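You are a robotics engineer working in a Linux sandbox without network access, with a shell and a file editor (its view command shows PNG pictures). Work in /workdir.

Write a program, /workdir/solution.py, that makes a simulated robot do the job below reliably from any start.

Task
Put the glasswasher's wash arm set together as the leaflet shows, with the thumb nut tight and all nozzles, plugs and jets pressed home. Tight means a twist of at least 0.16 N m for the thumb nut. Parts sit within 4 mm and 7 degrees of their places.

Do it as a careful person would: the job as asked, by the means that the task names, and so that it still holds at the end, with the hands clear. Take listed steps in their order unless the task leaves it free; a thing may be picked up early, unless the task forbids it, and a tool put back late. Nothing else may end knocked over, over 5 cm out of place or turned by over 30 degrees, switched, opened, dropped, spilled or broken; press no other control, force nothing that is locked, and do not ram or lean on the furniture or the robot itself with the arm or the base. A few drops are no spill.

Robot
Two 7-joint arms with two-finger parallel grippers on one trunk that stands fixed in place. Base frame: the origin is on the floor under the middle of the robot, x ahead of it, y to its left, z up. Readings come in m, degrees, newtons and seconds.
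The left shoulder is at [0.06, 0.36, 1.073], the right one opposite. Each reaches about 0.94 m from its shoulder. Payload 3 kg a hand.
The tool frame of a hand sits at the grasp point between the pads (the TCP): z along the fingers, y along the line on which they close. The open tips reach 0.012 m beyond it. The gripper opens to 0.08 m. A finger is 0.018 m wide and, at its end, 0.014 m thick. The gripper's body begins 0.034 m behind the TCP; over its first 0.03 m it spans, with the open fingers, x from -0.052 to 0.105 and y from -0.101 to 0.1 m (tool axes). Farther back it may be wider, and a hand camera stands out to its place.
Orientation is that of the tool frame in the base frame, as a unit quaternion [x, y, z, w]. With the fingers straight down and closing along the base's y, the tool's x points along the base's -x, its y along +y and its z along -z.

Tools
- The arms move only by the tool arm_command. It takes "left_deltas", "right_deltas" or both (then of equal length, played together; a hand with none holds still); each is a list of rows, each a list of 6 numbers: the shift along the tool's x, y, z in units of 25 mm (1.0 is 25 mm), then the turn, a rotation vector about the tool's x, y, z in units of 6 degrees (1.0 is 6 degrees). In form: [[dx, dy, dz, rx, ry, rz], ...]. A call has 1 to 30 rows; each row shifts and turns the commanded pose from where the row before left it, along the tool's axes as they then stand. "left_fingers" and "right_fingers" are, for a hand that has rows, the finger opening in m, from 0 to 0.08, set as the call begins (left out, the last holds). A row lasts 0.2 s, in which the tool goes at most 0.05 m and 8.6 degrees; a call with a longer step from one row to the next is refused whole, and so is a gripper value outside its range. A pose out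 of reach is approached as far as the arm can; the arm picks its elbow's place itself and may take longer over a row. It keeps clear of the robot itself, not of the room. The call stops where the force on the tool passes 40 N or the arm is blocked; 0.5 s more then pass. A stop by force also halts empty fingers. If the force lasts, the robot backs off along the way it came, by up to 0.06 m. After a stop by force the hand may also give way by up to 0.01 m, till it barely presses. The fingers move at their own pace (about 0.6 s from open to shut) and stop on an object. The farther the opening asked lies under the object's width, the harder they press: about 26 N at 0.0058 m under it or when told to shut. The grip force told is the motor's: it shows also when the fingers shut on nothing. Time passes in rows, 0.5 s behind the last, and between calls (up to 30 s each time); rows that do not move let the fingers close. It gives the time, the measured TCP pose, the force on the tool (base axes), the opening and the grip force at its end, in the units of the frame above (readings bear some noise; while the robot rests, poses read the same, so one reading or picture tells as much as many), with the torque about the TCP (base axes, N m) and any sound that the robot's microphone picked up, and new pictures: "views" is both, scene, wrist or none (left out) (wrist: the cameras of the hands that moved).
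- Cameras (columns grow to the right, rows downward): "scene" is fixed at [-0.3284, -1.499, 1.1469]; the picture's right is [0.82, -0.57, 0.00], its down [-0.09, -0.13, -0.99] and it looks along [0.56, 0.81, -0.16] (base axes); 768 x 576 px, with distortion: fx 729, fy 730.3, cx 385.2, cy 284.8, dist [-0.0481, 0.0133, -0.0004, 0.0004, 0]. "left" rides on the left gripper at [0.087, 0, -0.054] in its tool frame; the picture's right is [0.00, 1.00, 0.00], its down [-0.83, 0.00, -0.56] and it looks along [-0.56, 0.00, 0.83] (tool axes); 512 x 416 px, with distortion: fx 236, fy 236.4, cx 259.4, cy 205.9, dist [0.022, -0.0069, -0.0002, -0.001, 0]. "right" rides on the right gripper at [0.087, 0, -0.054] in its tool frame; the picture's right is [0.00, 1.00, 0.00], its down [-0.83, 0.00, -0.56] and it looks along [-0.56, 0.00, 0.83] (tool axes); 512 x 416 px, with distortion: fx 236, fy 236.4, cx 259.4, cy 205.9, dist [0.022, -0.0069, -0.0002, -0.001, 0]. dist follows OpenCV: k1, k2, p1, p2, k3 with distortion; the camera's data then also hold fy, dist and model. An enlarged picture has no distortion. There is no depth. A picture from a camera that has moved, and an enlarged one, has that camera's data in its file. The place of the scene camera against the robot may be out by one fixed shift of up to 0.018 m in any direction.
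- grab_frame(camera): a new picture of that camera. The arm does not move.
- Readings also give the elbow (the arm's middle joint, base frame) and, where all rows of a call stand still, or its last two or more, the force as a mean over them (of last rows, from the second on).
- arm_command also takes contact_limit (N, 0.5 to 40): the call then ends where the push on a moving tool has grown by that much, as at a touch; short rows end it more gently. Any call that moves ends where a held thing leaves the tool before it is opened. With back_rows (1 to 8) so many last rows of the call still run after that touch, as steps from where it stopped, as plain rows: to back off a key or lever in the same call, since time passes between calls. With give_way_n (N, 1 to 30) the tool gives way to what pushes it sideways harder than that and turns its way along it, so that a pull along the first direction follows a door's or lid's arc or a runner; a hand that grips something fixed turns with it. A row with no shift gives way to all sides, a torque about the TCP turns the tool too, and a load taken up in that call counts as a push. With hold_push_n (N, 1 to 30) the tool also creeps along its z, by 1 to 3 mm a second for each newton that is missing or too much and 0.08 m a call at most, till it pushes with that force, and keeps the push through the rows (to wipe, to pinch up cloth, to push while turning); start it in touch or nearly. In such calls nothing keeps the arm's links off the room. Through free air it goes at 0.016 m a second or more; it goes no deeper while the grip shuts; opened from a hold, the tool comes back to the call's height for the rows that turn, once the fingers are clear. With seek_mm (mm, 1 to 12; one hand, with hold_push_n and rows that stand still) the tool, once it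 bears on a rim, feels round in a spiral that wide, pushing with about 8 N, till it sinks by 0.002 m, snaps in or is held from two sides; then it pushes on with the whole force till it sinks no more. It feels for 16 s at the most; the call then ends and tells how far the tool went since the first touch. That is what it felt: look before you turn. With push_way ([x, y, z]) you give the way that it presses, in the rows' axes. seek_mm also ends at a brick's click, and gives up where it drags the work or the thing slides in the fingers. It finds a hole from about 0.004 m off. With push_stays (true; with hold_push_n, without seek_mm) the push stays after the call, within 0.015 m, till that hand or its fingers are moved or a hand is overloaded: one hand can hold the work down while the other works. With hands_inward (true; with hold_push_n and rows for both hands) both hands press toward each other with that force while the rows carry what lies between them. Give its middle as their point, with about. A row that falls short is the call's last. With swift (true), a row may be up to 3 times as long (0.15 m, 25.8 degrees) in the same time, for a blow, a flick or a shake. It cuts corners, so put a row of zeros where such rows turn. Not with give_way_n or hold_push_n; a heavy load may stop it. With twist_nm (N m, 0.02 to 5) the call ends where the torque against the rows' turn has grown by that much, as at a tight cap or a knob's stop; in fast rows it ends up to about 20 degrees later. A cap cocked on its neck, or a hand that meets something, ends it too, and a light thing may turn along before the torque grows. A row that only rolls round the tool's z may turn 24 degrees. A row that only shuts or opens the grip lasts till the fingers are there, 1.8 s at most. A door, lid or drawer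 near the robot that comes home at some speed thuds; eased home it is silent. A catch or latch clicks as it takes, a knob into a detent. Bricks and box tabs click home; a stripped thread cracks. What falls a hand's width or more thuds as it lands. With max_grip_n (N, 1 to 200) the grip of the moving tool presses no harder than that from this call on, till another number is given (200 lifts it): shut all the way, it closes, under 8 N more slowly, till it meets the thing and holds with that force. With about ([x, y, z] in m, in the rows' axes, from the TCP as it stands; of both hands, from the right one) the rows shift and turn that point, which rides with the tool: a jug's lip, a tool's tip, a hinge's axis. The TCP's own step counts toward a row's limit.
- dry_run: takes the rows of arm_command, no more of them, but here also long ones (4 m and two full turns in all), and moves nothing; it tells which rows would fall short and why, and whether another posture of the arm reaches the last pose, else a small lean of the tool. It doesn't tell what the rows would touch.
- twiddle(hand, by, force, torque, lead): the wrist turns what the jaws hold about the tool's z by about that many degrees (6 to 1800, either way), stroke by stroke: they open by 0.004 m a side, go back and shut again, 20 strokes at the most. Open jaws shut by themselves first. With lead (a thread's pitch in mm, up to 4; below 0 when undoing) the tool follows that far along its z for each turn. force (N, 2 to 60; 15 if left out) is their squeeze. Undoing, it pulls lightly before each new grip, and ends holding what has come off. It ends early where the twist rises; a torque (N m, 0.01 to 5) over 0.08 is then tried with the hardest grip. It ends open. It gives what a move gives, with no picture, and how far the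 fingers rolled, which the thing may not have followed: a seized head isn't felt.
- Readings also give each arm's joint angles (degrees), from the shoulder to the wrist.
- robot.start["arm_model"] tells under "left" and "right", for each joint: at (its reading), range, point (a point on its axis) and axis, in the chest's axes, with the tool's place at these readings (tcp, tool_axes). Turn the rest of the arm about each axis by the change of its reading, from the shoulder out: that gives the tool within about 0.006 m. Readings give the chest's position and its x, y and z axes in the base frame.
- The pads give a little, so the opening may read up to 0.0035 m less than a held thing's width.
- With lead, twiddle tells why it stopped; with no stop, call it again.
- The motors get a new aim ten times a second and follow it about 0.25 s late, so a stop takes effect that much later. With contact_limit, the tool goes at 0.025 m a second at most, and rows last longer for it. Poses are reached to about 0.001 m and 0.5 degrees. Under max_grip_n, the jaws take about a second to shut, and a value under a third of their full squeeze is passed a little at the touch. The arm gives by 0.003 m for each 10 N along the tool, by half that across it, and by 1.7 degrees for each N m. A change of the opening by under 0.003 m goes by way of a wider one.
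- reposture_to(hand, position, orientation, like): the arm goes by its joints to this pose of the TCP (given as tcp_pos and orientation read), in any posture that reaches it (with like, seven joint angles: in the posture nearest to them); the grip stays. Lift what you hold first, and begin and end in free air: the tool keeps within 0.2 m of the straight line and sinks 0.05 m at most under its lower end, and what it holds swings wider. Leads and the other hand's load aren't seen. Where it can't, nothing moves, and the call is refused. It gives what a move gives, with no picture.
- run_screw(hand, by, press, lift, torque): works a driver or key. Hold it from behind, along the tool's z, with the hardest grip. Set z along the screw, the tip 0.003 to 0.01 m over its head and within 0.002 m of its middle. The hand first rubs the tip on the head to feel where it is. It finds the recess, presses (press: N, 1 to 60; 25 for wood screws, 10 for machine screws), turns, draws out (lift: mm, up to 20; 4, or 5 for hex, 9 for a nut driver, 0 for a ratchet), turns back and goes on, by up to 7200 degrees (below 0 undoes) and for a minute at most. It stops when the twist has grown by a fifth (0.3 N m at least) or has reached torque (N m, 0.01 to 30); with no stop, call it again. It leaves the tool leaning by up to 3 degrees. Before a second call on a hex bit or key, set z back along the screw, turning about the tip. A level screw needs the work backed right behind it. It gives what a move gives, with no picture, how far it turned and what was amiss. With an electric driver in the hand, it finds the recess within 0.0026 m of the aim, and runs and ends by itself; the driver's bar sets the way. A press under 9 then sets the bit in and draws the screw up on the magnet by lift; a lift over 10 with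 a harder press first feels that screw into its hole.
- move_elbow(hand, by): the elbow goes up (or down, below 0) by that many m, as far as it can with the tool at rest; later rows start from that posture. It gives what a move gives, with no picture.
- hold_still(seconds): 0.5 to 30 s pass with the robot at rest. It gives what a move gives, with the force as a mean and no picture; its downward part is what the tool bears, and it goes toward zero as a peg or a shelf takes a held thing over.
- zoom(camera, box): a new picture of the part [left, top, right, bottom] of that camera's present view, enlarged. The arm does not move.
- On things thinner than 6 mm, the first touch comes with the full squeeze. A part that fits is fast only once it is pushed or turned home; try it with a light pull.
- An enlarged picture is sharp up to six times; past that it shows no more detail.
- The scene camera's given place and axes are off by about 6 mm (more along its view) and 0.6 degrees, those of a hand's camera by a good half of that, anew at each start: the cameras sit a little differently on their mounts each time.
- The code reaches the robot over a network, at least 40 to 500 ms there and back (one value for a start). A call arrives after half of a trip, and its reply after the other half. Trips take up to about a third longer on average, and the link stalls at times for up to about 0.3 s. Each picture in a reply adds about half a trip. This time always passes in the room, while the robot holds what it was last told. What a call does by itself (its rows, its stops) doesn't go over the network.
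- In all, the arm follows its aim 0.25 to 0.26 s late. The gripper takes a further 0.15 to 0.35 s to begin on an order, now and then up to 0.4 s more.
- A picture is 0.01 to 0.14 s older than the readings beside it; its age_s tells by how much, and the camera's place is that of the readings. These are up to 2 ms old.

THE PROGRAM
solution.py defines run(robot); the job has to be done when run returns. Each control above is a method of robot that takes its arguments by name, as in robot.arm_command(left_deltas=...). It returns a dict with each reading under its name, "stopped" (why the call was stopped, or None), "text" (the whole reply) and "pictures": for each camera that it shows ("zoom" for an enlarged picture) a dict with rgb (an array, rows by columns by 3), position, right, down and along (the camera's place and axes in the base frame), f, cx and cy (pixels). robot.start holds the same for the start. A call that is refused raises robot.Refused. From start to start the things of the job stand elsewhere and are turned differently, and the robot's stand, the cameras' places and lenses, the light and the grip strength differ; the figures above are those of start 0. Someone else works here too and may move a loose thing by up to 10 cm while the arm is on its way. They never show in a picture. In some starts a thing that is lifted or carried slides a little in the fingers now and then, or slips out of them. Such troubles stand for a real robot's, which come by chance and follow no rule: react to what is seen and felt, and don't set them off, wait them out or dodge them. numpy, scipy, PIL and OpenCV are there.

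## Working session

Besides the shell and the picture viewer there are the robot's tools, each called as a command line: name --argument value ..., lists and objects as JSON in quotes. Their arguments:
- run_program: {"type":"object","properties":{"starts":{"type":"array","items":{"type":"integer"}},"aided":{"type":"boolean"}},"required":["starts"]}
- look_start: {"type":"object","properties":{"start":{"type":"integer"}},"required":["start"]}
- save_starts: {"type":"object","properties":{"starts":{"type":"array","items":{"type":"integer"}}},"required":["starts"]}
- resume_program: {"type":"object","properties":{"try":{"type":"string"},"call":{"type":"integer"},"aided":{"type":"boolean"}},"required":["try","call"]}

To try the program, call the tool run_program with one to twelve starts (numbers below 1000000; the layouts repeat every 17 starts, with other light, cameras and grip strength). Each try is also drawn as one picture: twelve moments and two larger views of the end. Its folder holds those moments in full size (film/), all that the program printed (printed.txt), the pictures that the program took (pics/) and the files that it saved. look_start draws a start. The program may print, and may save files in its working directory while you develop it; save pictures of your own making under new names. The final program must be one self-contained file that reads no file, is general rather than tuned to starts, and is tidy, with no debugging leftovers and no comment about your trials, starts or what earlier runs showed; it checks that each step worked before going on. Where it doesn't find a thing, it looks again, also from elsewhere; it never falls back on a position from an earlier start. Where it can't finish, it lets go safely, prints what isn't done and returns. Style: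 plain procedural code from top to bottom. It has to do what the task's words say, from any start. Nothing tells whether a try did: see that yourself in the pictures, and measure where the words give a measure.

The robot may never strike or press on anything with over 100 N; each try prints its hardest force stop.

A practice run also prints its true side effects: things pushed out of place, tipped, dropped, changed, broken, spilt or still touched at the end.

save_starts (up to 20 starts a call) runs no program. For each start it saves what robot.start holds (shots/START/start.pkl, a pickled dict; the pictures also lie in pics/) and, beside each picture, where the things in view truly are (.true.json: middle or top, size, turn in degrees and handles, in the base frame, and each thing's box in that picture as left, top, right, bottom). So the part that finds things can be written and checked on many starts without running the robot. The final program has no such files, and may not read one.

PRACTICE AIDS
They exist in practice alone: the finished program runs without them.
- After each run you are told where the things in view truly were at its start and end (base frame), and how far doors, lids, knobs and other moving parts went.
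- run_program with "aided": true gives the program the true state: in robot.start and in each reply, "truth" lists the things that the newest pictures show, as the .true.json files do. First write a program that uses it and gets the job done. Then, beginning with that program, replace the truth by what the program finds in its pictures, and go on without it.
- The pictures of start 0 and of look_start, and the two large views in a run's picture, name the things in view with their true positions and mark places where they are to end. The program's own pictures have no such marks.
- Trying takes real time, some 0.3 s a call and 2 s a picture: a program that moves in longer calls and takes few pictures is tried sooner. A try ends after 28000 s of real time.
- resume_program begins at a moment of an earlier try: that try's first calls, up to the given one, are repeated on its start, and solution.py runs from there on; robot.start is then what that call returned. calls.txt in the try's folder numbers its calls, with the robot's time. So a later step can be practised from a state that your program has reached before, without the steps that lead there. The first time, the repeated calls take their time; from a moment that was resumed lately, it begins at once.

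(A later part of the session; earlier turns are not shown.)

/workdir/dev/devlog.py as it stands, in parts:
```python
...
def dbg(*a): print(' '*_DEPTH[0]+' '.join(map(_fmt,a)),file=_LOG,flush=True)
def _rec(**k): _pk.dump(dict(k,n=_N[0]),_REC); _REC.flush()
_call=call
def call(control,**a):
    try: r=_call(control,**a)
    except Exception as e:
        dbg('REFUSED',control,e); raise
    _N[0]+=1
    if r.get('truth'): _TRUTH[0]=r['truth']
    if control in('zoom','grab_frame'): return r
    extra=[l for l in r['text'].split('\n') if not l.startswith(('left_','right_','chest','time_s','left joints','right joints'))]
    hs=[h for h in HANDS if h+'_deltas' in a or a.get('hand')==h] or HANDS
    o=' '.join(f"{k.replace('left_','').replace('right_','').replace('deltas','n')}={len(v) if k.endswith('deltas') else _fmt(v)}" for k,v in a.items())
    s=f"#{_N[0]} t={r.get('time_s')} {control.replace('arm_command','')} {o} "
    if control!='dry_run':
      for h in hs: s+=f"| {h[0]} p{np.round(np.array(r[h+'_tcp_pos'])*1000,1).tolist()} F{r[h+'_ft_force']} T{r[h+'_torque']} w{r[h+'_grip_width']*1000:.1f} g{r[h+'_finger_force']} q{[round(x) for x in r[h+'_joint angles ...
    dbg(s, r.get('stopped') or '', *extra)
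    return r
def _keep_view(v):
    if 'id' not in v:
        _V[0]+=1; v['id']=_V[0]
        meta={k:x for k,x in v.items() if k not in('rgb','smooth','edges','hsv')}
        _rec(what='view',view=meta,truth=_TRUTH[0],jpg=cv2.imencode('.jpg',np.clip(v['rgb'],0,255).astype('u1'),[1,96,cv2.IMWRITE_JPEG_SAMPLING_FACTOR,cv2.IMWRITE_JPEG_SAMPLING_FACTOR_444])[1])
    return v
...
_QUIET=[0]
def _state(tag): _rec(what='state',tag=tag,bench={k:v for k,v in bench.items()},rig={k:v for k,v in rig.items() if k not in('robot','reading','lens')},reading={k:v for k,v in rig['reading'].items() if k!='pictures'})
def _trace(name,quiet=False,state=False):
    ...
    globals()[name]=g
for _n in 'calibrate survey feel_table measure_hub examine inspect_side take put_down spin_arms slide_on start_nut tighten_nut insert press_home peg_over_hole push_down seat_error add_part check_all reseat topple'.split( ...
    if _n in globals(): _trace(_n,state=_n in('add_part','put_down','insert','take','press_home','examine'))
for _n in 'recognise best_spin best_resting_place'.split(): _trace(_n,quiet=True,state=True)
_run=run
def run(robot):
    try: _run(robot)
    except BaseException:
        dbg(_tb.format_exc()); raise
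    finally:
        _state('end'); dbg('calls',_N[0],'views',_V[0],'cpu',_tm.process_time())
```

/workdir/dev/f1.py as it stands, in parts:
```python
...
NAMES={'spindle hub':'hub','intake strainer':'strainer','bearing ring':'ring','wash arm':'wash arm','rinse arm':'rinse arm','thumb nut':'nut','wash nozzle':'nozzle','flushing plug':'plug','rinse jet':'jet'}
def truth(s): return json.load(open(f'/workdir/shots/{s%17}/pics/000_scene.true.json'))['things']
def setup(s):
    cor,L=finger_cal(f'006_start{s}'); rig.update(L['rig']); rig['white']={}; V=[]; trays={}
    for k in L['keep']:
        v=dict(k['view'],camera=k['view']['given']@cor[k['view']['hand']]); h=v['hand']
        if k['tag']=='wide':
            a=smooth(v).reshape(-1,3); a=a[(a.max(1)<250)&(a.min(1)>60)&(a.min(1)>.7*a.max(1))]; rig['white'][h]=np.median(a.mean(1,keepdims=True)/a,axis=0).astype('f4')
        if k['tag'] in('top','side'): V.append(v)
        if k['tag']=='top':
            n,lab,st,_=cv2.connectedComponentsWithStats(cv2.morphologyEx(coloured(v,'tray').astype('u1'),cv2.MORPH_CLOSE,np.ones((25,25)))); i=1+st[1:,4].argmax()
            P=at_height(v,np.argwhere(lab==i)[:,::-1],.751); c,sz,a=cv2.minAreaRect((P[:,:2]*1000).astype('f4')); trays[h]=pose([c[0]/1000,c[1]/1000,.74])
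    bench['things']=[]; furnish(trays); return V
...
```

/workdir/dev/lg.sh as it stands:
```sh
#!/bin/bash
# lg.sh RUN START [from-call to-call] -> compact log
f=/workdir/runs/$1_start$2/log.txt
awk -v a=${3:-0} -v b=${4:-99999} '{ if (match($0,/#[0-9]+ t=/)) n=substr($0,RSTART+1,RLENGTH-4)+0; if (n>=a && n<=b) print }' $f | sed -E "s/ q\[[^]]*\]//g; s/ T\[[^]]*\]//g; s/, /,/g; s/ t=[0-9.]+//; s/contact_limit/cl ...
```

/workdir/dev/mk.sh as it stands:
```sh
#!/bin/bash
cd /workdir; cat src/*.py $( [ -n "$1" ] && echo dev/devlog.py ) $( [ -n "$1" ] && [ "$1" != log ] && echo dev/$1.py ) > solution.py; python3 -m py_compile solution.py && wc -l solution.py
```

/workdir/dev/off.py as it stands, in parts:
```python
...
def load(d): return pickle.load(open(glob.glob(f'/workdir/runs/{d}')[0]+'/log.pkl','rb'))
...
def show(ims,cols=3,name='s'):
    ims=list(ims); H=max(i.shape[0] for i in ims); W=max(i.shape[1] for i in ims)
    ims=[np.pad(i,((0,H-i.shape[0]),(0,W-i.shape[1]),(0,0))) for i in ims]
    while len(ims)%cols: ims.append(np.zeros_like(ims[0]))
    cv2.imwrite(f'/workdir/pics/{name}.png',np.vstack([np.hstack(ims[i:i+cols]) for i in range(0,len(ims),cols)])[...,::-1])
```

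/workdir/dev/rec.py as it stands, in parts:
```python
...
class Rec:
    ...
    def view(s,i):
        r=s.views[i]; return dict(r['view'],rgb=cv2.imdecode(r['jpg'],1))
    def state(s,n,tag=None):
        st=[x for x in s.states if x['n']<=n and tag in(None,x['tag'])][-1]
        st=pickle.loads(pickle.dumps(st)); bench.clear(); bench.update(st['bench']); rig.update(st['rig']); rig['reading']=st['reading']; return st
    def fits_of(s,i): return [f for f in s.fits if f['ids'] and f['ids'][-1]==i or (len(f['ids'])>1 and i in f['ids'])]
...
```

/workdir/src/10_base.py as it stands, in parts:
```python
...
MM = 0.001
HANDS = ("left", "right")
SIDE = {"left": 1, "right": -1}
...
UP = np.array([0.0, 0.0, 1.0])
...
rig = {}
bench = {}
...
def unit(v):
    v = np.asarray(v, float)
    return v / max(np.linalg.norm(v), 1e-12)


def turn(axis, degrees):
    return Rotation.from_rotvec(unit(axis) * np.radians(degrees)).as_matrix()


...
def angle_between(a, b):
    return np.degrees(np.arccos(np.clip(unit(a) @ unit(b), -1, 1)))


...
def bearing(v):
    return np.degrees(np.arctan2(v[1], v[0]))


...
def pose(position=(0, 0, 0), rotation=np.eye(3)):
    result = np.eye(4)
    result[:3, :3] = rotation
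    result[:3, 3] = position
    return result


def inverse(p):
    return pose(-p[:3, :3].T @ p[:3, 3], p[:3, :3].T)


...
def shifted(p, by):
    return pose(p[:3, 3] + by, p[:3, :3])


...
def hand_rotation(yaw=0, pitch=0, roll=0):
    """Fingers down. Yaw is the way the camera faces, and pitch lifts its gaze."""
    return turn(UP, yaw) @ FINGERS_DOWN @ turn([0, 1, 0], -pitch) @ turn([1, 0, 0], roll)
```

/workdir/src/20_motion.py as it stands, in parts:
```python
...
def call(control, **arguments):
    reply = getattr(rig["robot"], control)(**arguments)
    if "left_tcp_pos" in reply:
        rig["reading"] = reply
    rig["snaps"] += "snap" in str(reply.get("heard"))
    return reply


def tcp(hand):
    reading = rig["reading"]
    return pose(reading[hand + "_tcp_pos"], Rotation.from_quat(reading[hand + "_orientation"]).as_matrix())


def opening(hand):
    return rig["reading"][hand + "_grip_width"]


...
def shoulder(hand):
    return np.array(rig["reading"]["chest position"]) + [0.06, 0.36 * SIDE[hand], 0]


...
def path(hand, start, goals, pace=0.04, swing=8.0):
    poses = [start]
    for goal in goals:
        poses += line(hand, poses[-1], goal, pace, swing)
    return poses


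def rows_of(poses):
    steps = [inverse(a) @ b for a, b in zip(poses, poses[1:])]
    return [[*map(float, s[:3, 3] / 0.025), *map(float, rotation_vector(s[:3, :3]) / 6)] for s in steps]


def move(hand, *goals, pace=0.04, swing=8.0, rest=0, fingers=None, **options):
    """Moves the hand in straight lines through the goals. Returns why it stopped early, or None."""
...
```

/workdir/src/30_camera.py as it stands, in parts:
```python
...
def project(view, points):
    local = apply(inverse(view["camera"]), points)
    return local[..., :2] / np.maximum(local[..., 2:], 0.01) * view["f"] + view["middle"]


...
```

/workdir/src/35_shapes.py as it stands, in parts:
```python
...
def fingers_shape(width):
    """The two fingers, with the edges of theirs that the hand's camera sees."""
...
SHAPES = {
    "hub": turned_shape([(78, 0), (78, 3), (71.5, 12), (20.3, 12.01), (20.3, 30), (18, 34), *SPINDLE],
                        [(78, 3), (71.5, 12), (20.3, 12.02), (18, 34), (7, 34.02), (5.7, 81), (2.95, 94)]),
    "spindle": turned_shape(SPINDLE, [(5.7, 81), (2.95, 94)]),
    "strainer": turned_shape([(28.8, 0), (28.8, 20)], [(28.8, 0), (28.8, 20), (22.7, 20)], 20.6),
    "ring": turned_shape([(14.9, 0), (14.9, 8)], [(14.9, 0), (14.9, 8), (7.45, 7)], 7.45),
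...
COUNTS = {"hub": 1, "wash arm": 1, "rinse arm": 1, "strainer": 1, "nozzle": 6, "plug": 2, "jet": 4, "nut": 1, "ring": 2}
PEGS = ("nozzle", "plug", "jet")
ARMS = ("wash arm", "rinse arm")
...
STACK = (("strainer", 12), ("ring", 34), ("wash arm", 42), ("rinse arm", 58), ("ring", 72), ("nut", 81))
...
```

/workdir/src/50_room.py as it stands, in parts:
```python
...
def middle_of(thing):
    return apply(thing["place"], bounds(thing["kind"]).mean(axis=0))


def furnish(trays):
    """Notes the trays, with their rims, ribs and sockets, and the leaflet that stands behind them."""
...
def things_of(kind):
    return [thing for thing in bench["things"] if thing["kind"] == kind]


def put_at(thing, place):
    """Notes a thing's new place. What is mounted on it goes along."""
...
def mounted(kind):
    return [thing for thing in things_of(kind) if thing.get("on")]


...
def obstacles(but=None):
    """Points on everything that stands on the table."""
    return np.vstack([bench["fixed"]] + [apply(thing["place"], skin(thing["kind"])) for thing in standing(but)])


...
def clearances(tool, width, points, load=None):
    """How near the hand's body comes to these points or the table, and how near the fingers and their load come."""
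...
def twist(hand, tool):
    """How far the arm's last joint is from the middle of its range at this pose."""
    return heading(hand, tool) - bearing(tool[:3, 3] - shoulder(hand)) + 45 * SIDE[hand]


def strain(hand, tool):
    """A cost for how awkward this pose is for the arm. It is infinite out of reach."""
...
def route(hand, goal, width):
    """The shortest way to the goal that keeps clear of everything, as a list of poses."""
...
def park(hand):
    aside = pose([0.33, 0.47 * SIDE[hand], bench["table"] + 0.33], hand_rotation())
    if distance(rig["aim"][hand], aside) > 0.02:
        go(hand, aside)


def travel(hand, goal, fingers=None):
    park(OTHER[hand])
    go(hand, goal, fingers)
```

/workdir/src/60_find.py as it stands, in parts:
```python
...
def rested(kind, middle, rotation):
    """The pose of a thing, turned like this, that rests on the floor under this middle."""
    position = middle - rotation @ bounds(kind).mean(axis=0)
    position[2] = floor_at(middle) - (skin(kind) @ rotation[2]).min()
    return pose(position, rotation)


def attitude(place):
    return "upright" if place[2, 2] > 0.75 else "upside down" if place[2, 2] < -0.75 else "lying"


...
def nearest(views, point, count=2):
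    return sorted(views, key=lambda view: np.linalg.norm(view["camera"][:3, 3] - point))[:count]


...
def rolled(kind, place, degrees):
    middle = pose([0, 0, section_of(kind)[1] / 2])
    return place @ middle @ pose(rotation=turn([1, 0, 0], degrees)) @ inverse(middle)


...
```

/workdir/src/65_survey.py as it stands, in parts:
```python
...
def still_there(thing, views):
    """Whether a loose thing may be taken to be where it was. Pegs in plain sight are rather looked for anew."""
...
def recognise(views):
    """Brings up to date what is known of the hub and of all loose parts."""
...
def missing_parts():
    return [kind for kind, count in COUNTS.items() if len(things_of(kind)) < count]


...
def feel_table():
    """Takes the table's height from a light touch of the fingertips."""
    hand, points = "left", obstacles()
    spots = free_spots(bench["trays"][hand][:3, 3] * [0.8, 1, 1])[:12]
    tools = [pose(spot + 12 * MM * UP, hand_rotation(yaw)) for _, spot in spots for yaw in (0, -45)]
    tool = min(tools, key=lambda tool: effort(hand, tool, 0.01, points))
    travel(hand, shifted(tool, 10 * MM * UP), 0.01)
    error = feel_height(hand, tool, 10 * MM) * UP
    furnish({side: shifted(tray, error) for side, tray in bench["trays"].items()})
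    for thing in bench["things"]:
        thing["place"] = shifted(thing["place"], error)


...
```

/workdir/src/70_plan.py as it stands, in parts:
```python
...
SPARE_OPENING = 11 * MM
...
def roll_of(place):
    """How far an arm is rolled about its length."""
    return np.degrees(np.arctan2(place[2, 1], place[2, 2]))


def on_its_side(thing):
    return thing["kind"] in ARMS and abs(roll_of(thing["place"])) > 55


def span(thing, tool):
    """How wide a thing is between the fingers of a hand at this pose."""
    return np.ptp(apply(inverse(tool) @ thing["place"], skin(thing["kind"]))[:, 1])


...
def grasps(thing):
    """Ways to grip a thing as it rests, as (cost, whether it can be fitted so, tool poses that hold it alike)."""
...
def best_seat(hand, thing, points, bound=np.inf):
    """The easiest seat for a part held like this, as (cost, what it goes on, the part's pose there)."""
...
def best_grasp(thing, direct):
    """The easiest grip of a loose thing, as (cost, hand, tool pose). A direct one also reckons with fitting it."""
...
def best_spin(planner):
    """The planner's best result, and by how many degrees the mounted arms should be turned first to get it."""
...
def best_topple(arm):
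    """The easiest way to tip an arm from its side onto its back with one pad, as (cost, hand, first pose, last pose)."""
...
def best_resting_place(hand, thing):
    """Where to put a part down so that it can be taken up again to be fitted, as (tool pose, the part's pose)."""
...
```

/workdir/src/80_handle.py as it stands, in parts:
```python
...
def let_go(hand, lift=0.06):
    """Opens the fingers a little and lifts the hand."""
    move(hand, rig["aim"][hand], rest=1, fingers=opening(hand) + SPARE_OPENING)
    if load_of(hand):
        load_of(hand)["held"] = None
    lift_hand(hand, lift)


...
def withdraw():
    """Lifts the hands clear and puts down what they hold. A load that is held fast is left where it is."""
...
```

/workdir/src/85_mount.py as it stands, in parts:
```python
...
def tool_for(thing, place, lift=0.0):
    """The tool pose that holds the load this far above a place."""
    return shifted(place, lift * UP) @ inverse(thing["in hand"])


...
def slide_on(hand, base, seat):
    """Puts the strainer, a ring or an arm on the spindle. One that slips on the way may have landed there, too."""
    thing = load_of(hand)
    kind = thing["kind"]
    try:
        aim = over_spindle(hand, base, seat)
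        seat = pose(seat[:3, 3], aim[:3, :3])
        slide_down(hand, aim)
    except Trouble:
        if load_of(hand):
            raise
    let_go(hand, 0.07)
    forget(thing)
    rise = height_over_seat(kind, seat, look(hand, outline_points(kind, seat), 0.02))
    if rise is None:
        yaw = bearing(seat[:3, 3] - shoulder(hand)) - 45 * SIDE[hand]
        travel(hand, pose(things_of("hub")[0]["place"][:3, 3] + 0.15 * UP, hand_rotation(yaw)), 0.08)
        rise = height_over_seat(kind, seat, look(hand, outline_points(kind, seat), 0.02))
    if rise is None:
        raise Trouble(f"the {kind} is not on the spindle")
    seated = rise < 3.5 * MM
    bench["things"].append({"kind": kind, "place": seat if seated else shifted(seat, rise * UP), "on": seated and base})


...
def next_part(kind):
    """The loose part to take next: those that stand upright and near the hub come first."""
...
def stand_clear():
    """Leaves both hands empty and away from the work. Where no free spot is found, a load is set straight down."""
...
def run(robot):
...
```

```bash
        entered = foot[2] < -1.5 * MM and miss < 3 * MM
        centred = miss < 1.3 * MM and angle_between(eye, UP) < 70
        if rig["snaps"] > snaps or ((entered or centred) and press_in(hand)) or (entered and foot[2] < -4 * MM):
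            break
        move(hand, tool_for(peg, aim, stem + 0.02), pace=5 * MM)
        place = track_arm(hand, arm, apply(arm["place"], hole))
    else:
        fail_at(hand, tool_for(peg, seat), f"the {kind} did not go into its hole")
    let_go(hand, 0.05)
    peg.update(on=arm, place=arm["place"] @ on_arm)
    peg["home"] = peg_height(hand, peg) < 2 * MM and rig["snaps"] > snaps


def press_home(peg):
    """Presses a peg that stands in its hole home with the tips of the shut fingers."""
    def planner():
        crown, points = apply(peg["place"], bounds(peg["kind"])[1, 2] * UP), obstacles(but=peg)
        tools = [pinch(crown, hand_rotation(yaw), crown[2] + 3.5 * MM) for yaw in YAWS]
        return min(((*easiest(hand, tools, 0.0, points), hand) for hand in HANDS), key=first)

    (cost, tool, hand), spin = best_spin(planner)
    if spin:
        spin_arms(spin)
        cost, tool, hand = planner()
    if not np.isfinite(cost):
        raise Trouble(f"a {peg['kind']} is out of reach")
    travel(hand, shifted(tool, 0.045 * UP), 0.0)
    was = peg["place"]
    track_arm(hand, peg["on"], was[:3, 3])
    tool = peg["place"] @ inverse(was) @ tool
    ease_down(hand, tool, (14, 8))
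    move(hand, shifted(tool, -0.014 * UP), pace=2 * MM, contact_limit=3)
    snapped = press_in(hand)
    move(hand, shifted(tool, 0.04 * UP), pace=0.012, rest=1)
    if peg_height(hand, peg) > (3 if snapped else 2) * MM:
        raise Trouble(f"a {peg['kind']} is not pressed home")
    peg["home"] = True


# ---------------------------------------------------------------- the job

def next_part(kind):
    """The loose part to take next: those that stand upright and near the hub come first."""
    if not loose(kind):
        if mounted("wash arm"):
            spin_arms(35)
        raise Trouble(f"no loose {kind} is to be seen")
    hub = things_of("hub")[0]["place"]
    return min(loose(kind), key=lambda thing: distance(thing["place"], hub) + (attitude(thing["place"]) != "upright"))


def fetch(thing):
    """One move toward having a thing in hand: a closer look, tipping it over, turning the arms away or taking it up."""
    if on_its_side(thing) and not thing.get("inspected"):
        return inspect_side(thing)
    if on_its_side(thing) and best_topple(thing)[0] < 8:
        return topple(thing)
    for direct in (True, False):
        (cost, hand, tool), spin = best_spin(lambda: best_grasp(thing, direct))
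        if cost < (16 if direct else np.inf):
            return spin_arms(spin) if spin else take(hand, thing, tool)
    raise Trouble(f"the {thing['kind']} cannot be gripped where it is")


def bring(hand):
    """One move toward fitting the hand's load. A part that cannot be fitted as it is held is laid down afresh."""
    thing = load_of(hand)
    (cost, base, seat), spin = best_spin(lambda: best_seat(hand, thing, obstacles()))
    if not np.isfinite(cost):
        put_down(hand)
    elif spin:
        spin_arms(spin)
    elif thing["kind"] in PEGS:
        insert(hand, base, seat)
    elif thing["kind"] == "nut":
        start_nut(hand, base, seat)
    else:
        slide_on(hand, base, seat)


def finished(kind):
    """The parts of this kind that sit as they should. Pegs and the nut must be home as well as on."""
    return [thing for thing in mounted(kind) if thing.get("home") or kind not in (*PEGS, "nut")]


def add_part(kind, count):
    """Works on until this many parts of a kind are fitted."""
    for _ in range(16):
        holding = [hand for hand in HANDS if load_of(hand)]
        unfinished = [thing for thing in mounted(kind) if not thing.get("home") and kind in (*PEGS, "nut")]
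        if len(finished(kind)) >= count:
            return
        if not any(hub.get("measured") for hub in things_of("hub")):
            measure_hub()
        elif holding:
            bring(holding[0])
        elif not unfinished:
            fetch(next_part(kind))
        elif kind == "nut":
            tighten_nut()
        else:
            press_home(unfinished[0])
    raise Trouble(f"the {kind} could not be brought to its place")


def persist(step, *arguments):
    """Does a step. After a trouble it empties the hands, looks the bench over and has another go."""
    for attempt in range(7):
        try:
            if attempt:
                withdraw()
                survey()
            return step(*arguments)
        except (Trouble, rig["robot"].Refused) as trouble:
            print(f"Trouble: {trouble}.")
    raise Trouble("too many attempts have failed")


def assemble():
    """Follows the leaflet: the stack on the spindle from the bottom up, then nozzles, plugs and jets."""
    get_ready()
    persist(survey)
    persist(feel_table)
    order = [kind for kind, _ in STACK] + [kind for kind in PEGS for _ in range(COUNTS[kind])]
    for index, kind in enumerate(order):
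        persist(add_part, kind, order[:index + 1].count(kind))


def stand_clear():
    """Leaves both hands empty and away from the work. Where no free spot is found, a load is set straight down."""
    for step in (withdraw, lambda: park("left"), lambda: park("right")):
        try:
            step()
        except (Trouble, rig["robot"].Refused) as trouble:
            print(f"Trouble: {trouble}.")
            for hand in filter(load_of, HANDS):
                lowest = shifted(tcp(hand), (bench["table"] - tcp(hand)[2, 3]) * UP)
                move(hand, lowest, pace=5 * MM, contact_limit=3)
                let_go(hand)


def run(robot):
    rig.update(robot=robot, reading=robot.start, correction={}, lens={}, mount={}, white={}, snaps=0,
               failed={hand: [] for hand in HANDS})
    bench.update(things=[], surveys=0)
    call("hold_still", seconds=0.5)
    rig["aim"] = {hand: tcp(hand) for hand in HANDS}
    try:
        assemble()
        print("The wash arm set is together.")
    except (Trouble, robot.Refused) as trouble:
        left = [f"{count - len(finished(kind))} x {kind}" for kind, count in COUNTS.items()
                if kind != "hub" and len(finished(kind)) < count]
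        print(f"Stopped: {trouble}. Not fitted: {', '.join(left)}.")
    if "table" in bench:
        stand_clear()
EOF
python3 - <<'EOF'
p='/workdir/src/35_shapes.py'; s=open(p).read()
s=s.replace('SPINDLE_TOP = 94 * MM\n','SPINDLE_SHOULDER = 81 * MM\nSPINDLE_TOP = 94 * MM\n'); open(p,'w').write(s)
EOF
dev/mk.sh; python3 -m pyflakes solution.py 2>&1 | head; cat dev/off.py dev/cal.py
```

```text
2086 solution.py
python3.13: No module named pyflakes
import pickle,glob,sys,os,time
for _f in sorted(glob.glob('/workdir/src/*.py')): exec(compile(open(_f).read(),_f,'exec'))
np.set_printoptions(suppress=True,linewidth=200,precision=3)
def dbg(*a): print(*[np.round(x,4).tolist() if isinstance(x,np.ndarray) else round(float(x),4) if isinstance(x,(float,np.floating)) else x for x in a])
def keep(*a,**k): pass
def load(d): return pickle.load(open(glob.glob(f'/workdir/runs/{d}')[0]+'/log.pkl','rb'))
def draw(view,items,gamma=0.7,scale=1,blockers=(),text=None):
    im=(255*(view['rgb']/255.)**gamma).astype('u1')
    im=cv2.resize(im,None,fx=scale,fy=scale,interpolation=cv2.INTER_CUBIC if scale>1 else cv2.INTER_AREA)
    for n,(shape,place) in enumerate(items):
        pts,_=visible_edges(shape,place,view,blockers)
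        for u in (project(view,pts)+.5)*scale-.5: cv2.circle(im,tuple((u*16).astype(int)),14,[(255,0,255),(255,255,0),(0,255,255)][n%3],-1,cv2.LINE_AA,4)
    im=im[::-1,::-1].copy()
    if text: cv2.putText(im,text,(4,14),0,0.5,(255,0,0),1,cv2.LINE_AA)
    return im
def show(ims,cols=3,name='s'):
    ims=list(ims); H=max(i.shape[0] for i in ims); W=max(i.shape[1] for i in ims)
    ims=[np.pad(i,((0,H-i.shape[0]),(0,W-i.shape[1]),(0,0))) for i in ims]
    while len(ims)%cols: ims.append(np.zeros_like(ims[0]))
    cv2.imwrite(f'/workdir/pics/{name}.png',np.vstack([np.hstack(ims[i:i+cols]) for i in range(0,len(ims),cols)])[...,::-1])
from off import *
def finger_cal(run):
    L=load(run); out={}
    for h in HANDS:
        m=L['rig']['mount'][h]
        V=[dict(k['view']) for k in L['keep'] if k['tag']=='fing' and k['view']['hand']==h][:2]
        for v in V: w=v.pop('opening'); v['camera']=m
        T,sup=fit(dict(fingers_shape(w),boxes=[]),np.eye(4),V,[9,9,16],0.5,axes=m[:3,:3])
        out[h]=inverse(m)@inverse(T)@m
    return out,L
if __name__=='__main__':
    for s in(0,1,2,3,4,5,7,8,13):
        c,L=finger_cal(f'006_start{s}')
        for h in HANDS:
            m=L['rig']['mount'][h]; print(s,h,m[:3,3]*1000,rotation_vector(m[:3,:3]),c[h][:3,3]*1000,rotation_vector(c[h][:3,:3]))
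```

```bash
cd /workdir; python3 - <<'EOF'
def sub(path, old, new):
    s=open(path).read()
    assert s.count(old)==1, (path, old, s.count(old))
    open(path,'w').write(s.replace(old,new))
P='src/85_mount.py'
sub(P,'''    seated = rise < 3.5 * MM
    bench["things"].append({"kind": kind, "place": seat if seated else shifted(seat, rise * UP), "on": seated and base})
''','''    if rise < 3.5 * MM:
        bench["things"].append({"kind": kind, "place": seat, "on": base, "home": True})
    else:
        bench["things"].append({"kind": kind, "place": shifted(seat, rise * UP)})
''')
sub(P,'''    """The parts of this kind that sit as they should. Pegs and the nut must be home as well as on."""
    return [thing for thing in mounted(kind) if thing.get("home") or kind not in (*PEGS, "nut")]
''','''    return [thing for thing in mounted(kind) if thing.get("home")]
''')
sub(P,'''if not thing.get("home") and kind in (*PEGS, "nut")]''','''if not thing.get("home")]''')
s=open(P).read(); i=s.index('def stand_clear'); j=s.index('def run(robot)')
s=s[:i]+'''def stand_clear():
    """Leaves both hands empty and away from the work. Where no free spot is found, a load is set straight down."""
    try:
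        withdraw()
    except (Trouble, rig["robot"].Refused):
        for hand in filter(load_of, HANDS):
            move(hand, shifted(tcp(hand), (bench["table"] - tcp(hand)[2, 3]) * UP), pace=5 * MM, contact_limit=3)
            let_go(hand)
    for hand in HANDS:
        try:
            park(hand)
        except (Trouble, rig["robot"].Refused) as trouble:
            print(f"Trouble: {trouble}.")


'''+s[j:]
open(P,'w').write(s)
sub('src/65_survey.py','travel(hand, shifted(tool, 10 * MM * UP), 0.01)','travel(hand, shifted(tool, 14 * MM * UP), 0.01)')

# ---- dev tools
sub('dev/cal.py',"v['camera']=m","v['camera']=m; v['in front']=[]")
sub('dev/f1.py',"h=v['hand']\n","h=v['hand']; v['in front']=[(fingers_shape(v['opening']),v['tool'])]; v['rgb']=np.clip(v['rgb'],0,255).astype('u1')\n")
sub('dev/rec.py',"r=s.views[i]; return dict(r['view'],rgb=cv2.imdecode(r['jpg'],1))","""r=s.views[i]; v=dict(r['view'],rgb=cv2.imdecode(r['jpg'],1))
        v['in front']=[(fingers_shape(v['opening']),v['tool'])]+[(SHAPES[k],p) for k,p in v.get('load',[])]; return v""")
sub('dev/rec.py',"rig['reading']=st['reading']; return st","rig['reading']=st['reading']; rig.setdefault('failed',{h:[] for h in HANDS}); return st")
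P='dev/devlog.py'
sub(P,"meta={k:x for k,x in v.items() if k not in('rgb','smooth','edges','hsv')}","""meta={k:x for k,x in v.items() if k not in('rgb','smooth','edges','hsv','in front')}
        meta['opening']=opening(v['hand']); meta['load']=[(next(k for k in SHAPES if SHAPES[k] is b),q) for b,q in v['in front'][1:]]""")
sub(P,"""    try: r=_call(control,**a)
""","""    if _N[0]>_CAP and not _OVER: _OVER.append(1); raise _Stop()
    w0=_tm.time()
    try: r=_call(control,**a)
""")
sub(P,"""    _N[0]+=1
""","""    _N[0]+=1; _WALL[control]=_WALL.get(control,np.zeros(2))+[1,_tm.time()-w0]
""")
sub(P,"_call=call\n","""_call=call; _CAP=1000; _OVER=[]; _WALL={}; _T0=_tm.time()
class _Stop(Exception): pass
_go=go
def go(hand,goal,fingers=None):
    if angle_between(goal[:3,2],-UP)>38:
        try:
            r=rig['robot'].dry_run(**{hand+'_deltas':rows_of(path(hand,rig['aim'][hand],[goal],.1,20))[:30]})
            dbg('DRY',hand,goal,'outward',goal[:2,2]@unit((goal[:3,3]-shoulder(hand))[:2]),{k:v for k,v in r.items() if k!='pictures'}.items().__repr__()[:600])
        except Exception as e: dbg('DRY refused',e)
    return _go(hand,goal,fingers)
""")
sub(P,"'calibrate survey feel_table measure_hub examine inspect_side take put_down spin_arms slide_on start_nut tighten_nut insert press_home peg_over_hole push_down seat_error add_part check_all reseat topple'","'calibrate survey feel_table feel_height measure_hub examine inspect_side take put_down withdraw spin_arms slide_on start_nut tighten_nut insert press_home peg_over_hole press_in peg_height height_over_seat add_part topple'")
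sub(P,"state=_n in('add_part','put_down','insert','take','press_home','examine')","state=_n in('put_down','insert','take','press_home','examine','slide_on','height_over_seat','peg_height','measure_hub','start_nut','topple','spin_arms')")
sub(P,"""    try: _run(robot)
""","""    try: _run(robot)
    except _Stop: print('dev cap reached')
""")
sub(P,"'cpu',_tm.process_time())","'cpu',_tm.process_time(),'wall',_tm.time()-_T0,'rss',__import__('resource').getrusage(0).ru_maxrss//1000,str({k:np.round(v).tolist() for k,v in _WALL.items()}))")
sub(P,"def _state(tag): _rec(what='state',tag=tag,bench={k:v for k,v in bench.items()},","def _state(tag): _rec(what='state',tag=tag,bench={k:v for k,v in bench.items() if k not in('fixed','leaflet')},")
sub('dev/rec.py',"rig.setdefault('failed',{h:[] for h in HANDS}); return st","rig.setdefault('failed',{h:[] for h in HANDS}); furnish(bench['trays']); return st")
s=open('dev/lg.sh').read().replace('s/fit see_in_hand/ih/','s/fit look_with_load/ih/'); open('dev/lg.sh','w').write(s)
EOF
cat > dev/p1.py <<'EOF'
from f1 import *
for s in map(int,sys.argv[1:]):
    V=setup(s); rig['reading']={'chest position':[0,0,1.073]}; rig['failed']={h:[] for h in HANDS}; T=truth(s)
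    t0=time.time(); recognise(V); o=''
    for th in bench['things']:
        m=middle_of(th); e=min(np.linalg.norm(t['centre']-m) for t in T if NAMES[t['name']]==th['kind'])*1000
        if e>4 and th['kind']!='jet': o+=f" {th['kind']}:{e:.0f}"
    print('== start',s,f'{time.time()-t0:.1f}s',missing_parts(),o,'| kept',[th['kind'] for th in bench['things'] if th['kind'] not in PEGS+('hub',) and not still_there(th,V)],flush=True)
    pickle.dump((bench,{k:v for k,v in rig.items() if k!='lens'}),open(f'/workdir/dev/bench{s}.pkl','wb'))
EOF
cd dev; (python3 p1.py 0 1 2 3 4 > /tmp/a.txt 2>&1 &) ; python3 p1.py 5 7 8 13; sleep 25; cat /tmp/a.txt
```

```text
== start 5 31.1s []  | kept []
== start 7 30.3s []  | kept []
== start 8 30.5s []  | kept []
== start 13 43.3s []  rinse arm:6 | kept []
== start 0 30.1s []  | kept []
== start 1 29.3s []  | kept []
== start 2 31.4s []  | kept []
== start 3 32.1s []  | kept []
== start 4 30.3s []  | kept []
```

```bash
cd /workdir/dev; cat > p2.py <<'EOF'
from off import *
def desc(tool,hand):
    z=tool[:3,2]; return f"tw{twist(hand,tool):.0f} lean{angle_between(z,-UP):.0f}"
for s in map(int,sys.argv[1:]):
    b,r=pickle.load(open(f'/workdir/dev/bench{s}.pkl','rb')); bench.clear(); bench.update(b); rig.update(r)
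    rig['aim']={h:pose([.33,.47*SIDE[h],1.07],hand_rotation()) for h in HANDS}
    def sethand(h,p,w):
        rig['aim'][h]=p; rig['reading'].update({h+'_tcp_pos':p[:3,3],h+'_orientation':Rotation.from_matrix(p[:3,:3]).as_quat(),h+'_grip_width':w})
    for h in HANDS: sethand(h,rig['aim'][h],.08)
    print('== start',s,things_of('hub')[0]['place'][:3,3]); T0=time.time()
    for kind in [k for k,_ in STACK]+[k for k in PEGS for _ in range(COUNTS[k])]:
        thing=next_part(kind); o=f'{kind:9s}'; odd=False
        for rnd in range(5):
            t0=time.time()
            if on_its_side(thing):
                c,h,a,e=best_topple(thing); o+=f' | topple {c:.1f} {h}'; odd=True
                if c<8:
                    pl=thing['place']; thing['place']=rested(kind,middle_of(thing)-.018*pl[:3,2],rolled(kind,pl,-roll_of(pl))[:3,:3]); continue
            for direct in (True,False):
                (cost,hand,tool),spin=best_spin(lambda:best_grasp(thing,direct))
                if cost<(16 if direct else np.inf): break
            o+=f" | {attitude(thing['place'])[:3]} {'D' if direct else 'I'} {cost:.1f} {hand} spin{spin} {desc(tool,hand) if tool is not None else ''} {time.time()-t0:.1f}s"
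            odd|=cost>5 or spin!=0 or not direct or attitude(thing['place'])!='upright'
            if tool is None: o+=' FAIL'; break
            if spin: w=mounted('wash arm')[0]; put_at(w,w['place']@pose(rotation=turn(UP,spin)))
            thing.update({'held':hand,'in hand':inverse(tool)@thing['place']}); sethand(hand,shifted(tool,.035*UP),span(thing,tool))
            t0=time.time(); (cost,base,seat),spin=best_spin(lambda:best_seat(hand,thing,obstacles()))
            if np.isfinite(cost):
                odd|=spin!=0
                if spin: w=mounted('wash arm')[0]; put_at(w,w['place']@pose(rotation=turn(UP,spin))); cost,base,seat=best_seat(hand,thing,obstacles())
                t1=time.time(); way=route(hand,tool_for(thing,seat,.05),opening(hand))
                o+=f" -> {cost:.1f} spin{spin} {desc(tool_for(thing,seat),hand)} {t1-t0:.1f}s route {time.time()-t1:.1f}s"+(f" yaw{bearing(seat[:3,0]):.0f}" if kind in ARMS else '')
                thing.update(held=None,on=base,place=seat); break
            tool,place=best_resting_place(hand,thing); o+=f" -> down {desc(tool,hand)} {place[:3,3].round(2)} {time.time()-t0:.1f}s"
            thing.update(held=None,place=place)
        if odd: print(o,flush=True)
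    print(f'   total {time.time()-T0:.0f}s',flush=True)
EOF
(python3 p2.py 0 1 2 3 4 > /tmp/a.txt 2>&1 &) ; python3 p2.py 5 7 8 13; sleep 15; cat /tmp/a.txt
```

```text
== start 5 [ 0.555 -0.066  0.74 ]
nozzle    | lyi I 2.1 left spin0 tw20 lean20 0.1s -> down tw-87 lean20 [0.52 0.19 0.75] 0.4s | lyi D 12.7 left spin-80 tw-87 lean27 1.3s -> 6.3 spin0 tw-30 lean63 0.5s route 0.7s
   total 22s
== start 7 [0.459 0.098 0.74 ]
   total 20s
== start 8 [0.643 0.052 0.74 ]
nozzle    | lyi D 6.9 right spin25 tw60 lean27 1.1s -> 6.2 spin0 tw41 lean63 0.3s route 0.4s
jet       | upr I inf None spin0  3.2s FAIL
jet       | upr I inf None spin0  3.0s FAIL
   total 21s
== start 13 [0.607 0.1   0.74 ]
rinse arm | topple inf None | lyi I 0.0 left spin0 tw-31 lean0 0.2s -> down tw19 lean1 [0.51 0.57 0.75] 2.1s | topple 0.0 left | upr D 0.1 left spin0 tw23 lean0 0.0s -> 0.1 spin0 tw-62 lean0 0.0s route 0.2s yaw45
nozzle    | lyi D 12.2 right spin0 tw-31 lean27 0.3s -> 6.7 spin0 tw41 lean63 0.2s route 0.9s
   total 18s
== start 0 [ 0.662 -0.055  0.74 ]
   total 17s
== start 1 [0.571 0.127 0.74 ]
   total 16s
== start 2 [0.549 0.037 0.74 ]
   total 17s
== start 3 [0.594 0.062 0.74 ]
rinse arm | lyi I 1.9 left spin-25 tw61 lean15 3.5s -> down tw40 lean0 [0.6  0.4  0.74] 0.4s | upr D 0.2 left spin0 tw41 lean0 0.1s -> 0.2 spin0 tw-84 lean0 0.0s route 0.3s yaw20
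jet       | lyi I inf None spin0  0.3s FAIL
jet       | lyi I inf None spin0  0.3s FAIL
   total 20s
== start 4 [ 0.608 -0.042  0.74 ]
rinse arm | upr I 0.1 left spin0 tw62 lean8 0.5s -> down tw3 lean0 [0.56 0.2  0.74] 0.8s | upr D 0.2 left spin0 tw5 lean0 0.0s -> 0.2 spin0 tw-82 lean0 0.0s route 0.2s yaw-165
jet       | lyi D 8.2 left spin0 tw21 lean27 1.3s -> 5.8 spin0 tw-75 lean63 0.3s route 0.1s
   total 22s
```

```bash
cd /workdir/dev; cat > t.py <<'EOF'
from f1 import *
ims=[]
for s in (8,3):
    b,r=pickle.load(open(f'/workdir/dev/bench{s}.pkl','rb')); bench.clear(); bench.update(b); rig.update(r)
    for th in things_of('jet'):
        c=best_grasp(th,False); print(s,th['place'][:3,3],th['place'][:3,2],c[0])
        if c[0]>6:
            pts=obstacles(but=th); d=np.linalg.norm(pts[:,:2]-middle_of(th)[:2],axis=1); print('nearest obstacle',d.min(),pts[d.argmin()])
            for cost,fits,tools in grasps(th)[:6]:
                print('  ',fits,[(round(strain('right',t),1),np.round(np.array(clearances(t,span(th,t)+SPARE_OPENING,pts))*1000,1).tolist()) for t in tools[::4]])
            m=middle_of(th); bb=dict(bench); V=setup(s); bench.update(bb); v=nearest(V,m)[0]; u=project(v,m).astype(int)
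            im=v['rgb'].copy()
            for q in project(v,pts[d<.08]): im[int(q[1]),int(q[0])]=(255,0,255)
            ims.append(cv2.resize(im[max(u[1]-90,0):u[1]+90,max(u[0]-90,0):u[0]+90],None,fx=3,fy=3,interpolation=cv2.INTER_CUBIC)[::-1,::-1])
show(ims,3)
EOF
python3 t.py
```

```text
8 [ 0.788 -0.302  0.744] [0. 0. 1.] 0.00046876443649388643
8 [ 0.94  -0.306  0.74 ] [0. 0. 1.] inf
nearest obstacle 0.08958153844567199 [ 0.853 -0.33   0.749]
   True [(inf, [30.0, 30.0]), (inf, [30.0, 30.0]), (inf, [30.0, 30.0]), (inf, [30.0, 30.0]), (inf, [30.0, 30.0]), (inf, [30.0, 30.0])]
   True [(inf, [30.0, 30.0]), (inf, [30.0, 30.0]), (inf, [30.0, 30.0]), (inf, [30.0, 30.0]), (inf, [17.1, 30.0]), (inf, [15.5, 30.0])]
   True [(inf, [30.0, 30.0]), (inf, [17.1, 30.0]), (inf, [15.5, 30.0]), (inf, [30.0, 30.0]), (inf, [30.0, 30.0]), (inf, [30.0, 30.0])]
   True [(inf, [14.1, 30.0]), (inf, [25.9, 30.0]), (inf, [25.9, 30.0]), (inf, [25.9, 30.0]), (inf, [-17.0, 30.0]), (inf, [-6.2, 30.0])]
   True [(inf, [30.0, 30.0]), (inf, [-17.0, 30.0]), (inf, [-6.2, 30.0]), (inf, [30.0, 30.0]), (inf, [30.0, 30.0]), (inf, [30.0, 30.0])]
   True [(inf, [30.0, 30.0]), (inf, [-16.8, 30.0]), (inf, [-21.5, 30.0]), (inf, [21.3, 30.0]), (inf, [30.0, 30.0]), (inf, [30.0, 30.0])]
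8 [ 0.736 -0.106  0.746] [-0.105  0.995  0.   ] 0.04150943610774562
8 [ 0.848 -0.332  0.74 ] [0. 0. 1.] 0.39688113050426244
3 [ 0.75 -0.38  0.75] [-0.105  0.995  0.   ] inf
nearest obstacle 0.017728610650562377 [ 0.767 -0.368  0.752]
   True [(np.float64(0.1), [8.2, -3.9])]
   True [(np.float64(0.8), [3.2, -4.8])]
   False [(np.float64(0.1), [30.0, -6.8])]
   False [(np.float64(0.8), [30.0, -6.8])]
   False [(np.float64(0.1), [28.7, -5.4])]
   False [(np.float64(0.8), [17.2, -5.0])]
3 [ 0.417 -0.413  0.74 ] [0. 0. 1.] 0.0009671803423957156
3 [ 0.714 -0.055  0.746] [-0.5   -0.866  0.   ] inf
nearest obstacle 0.056651517967456426 [ 0.707 -0.121  0.752]
   True [(inf, [-1.0, 13.8])]
   True [(np.float64(0.0), [-1.3, 19.1])]
   False [(inf, [-1.6, 28.6])]
   False [(np.float64(0.0), [-1.6, 28.6])]
   False [(inf, [5.3, 23.7])]
   False [(np.float64(0.6), [-7.5, 29.4])]
3 [ 0.867 -0.242  0.74 ] [0. 0. 1.] 1.4819605720919575
```

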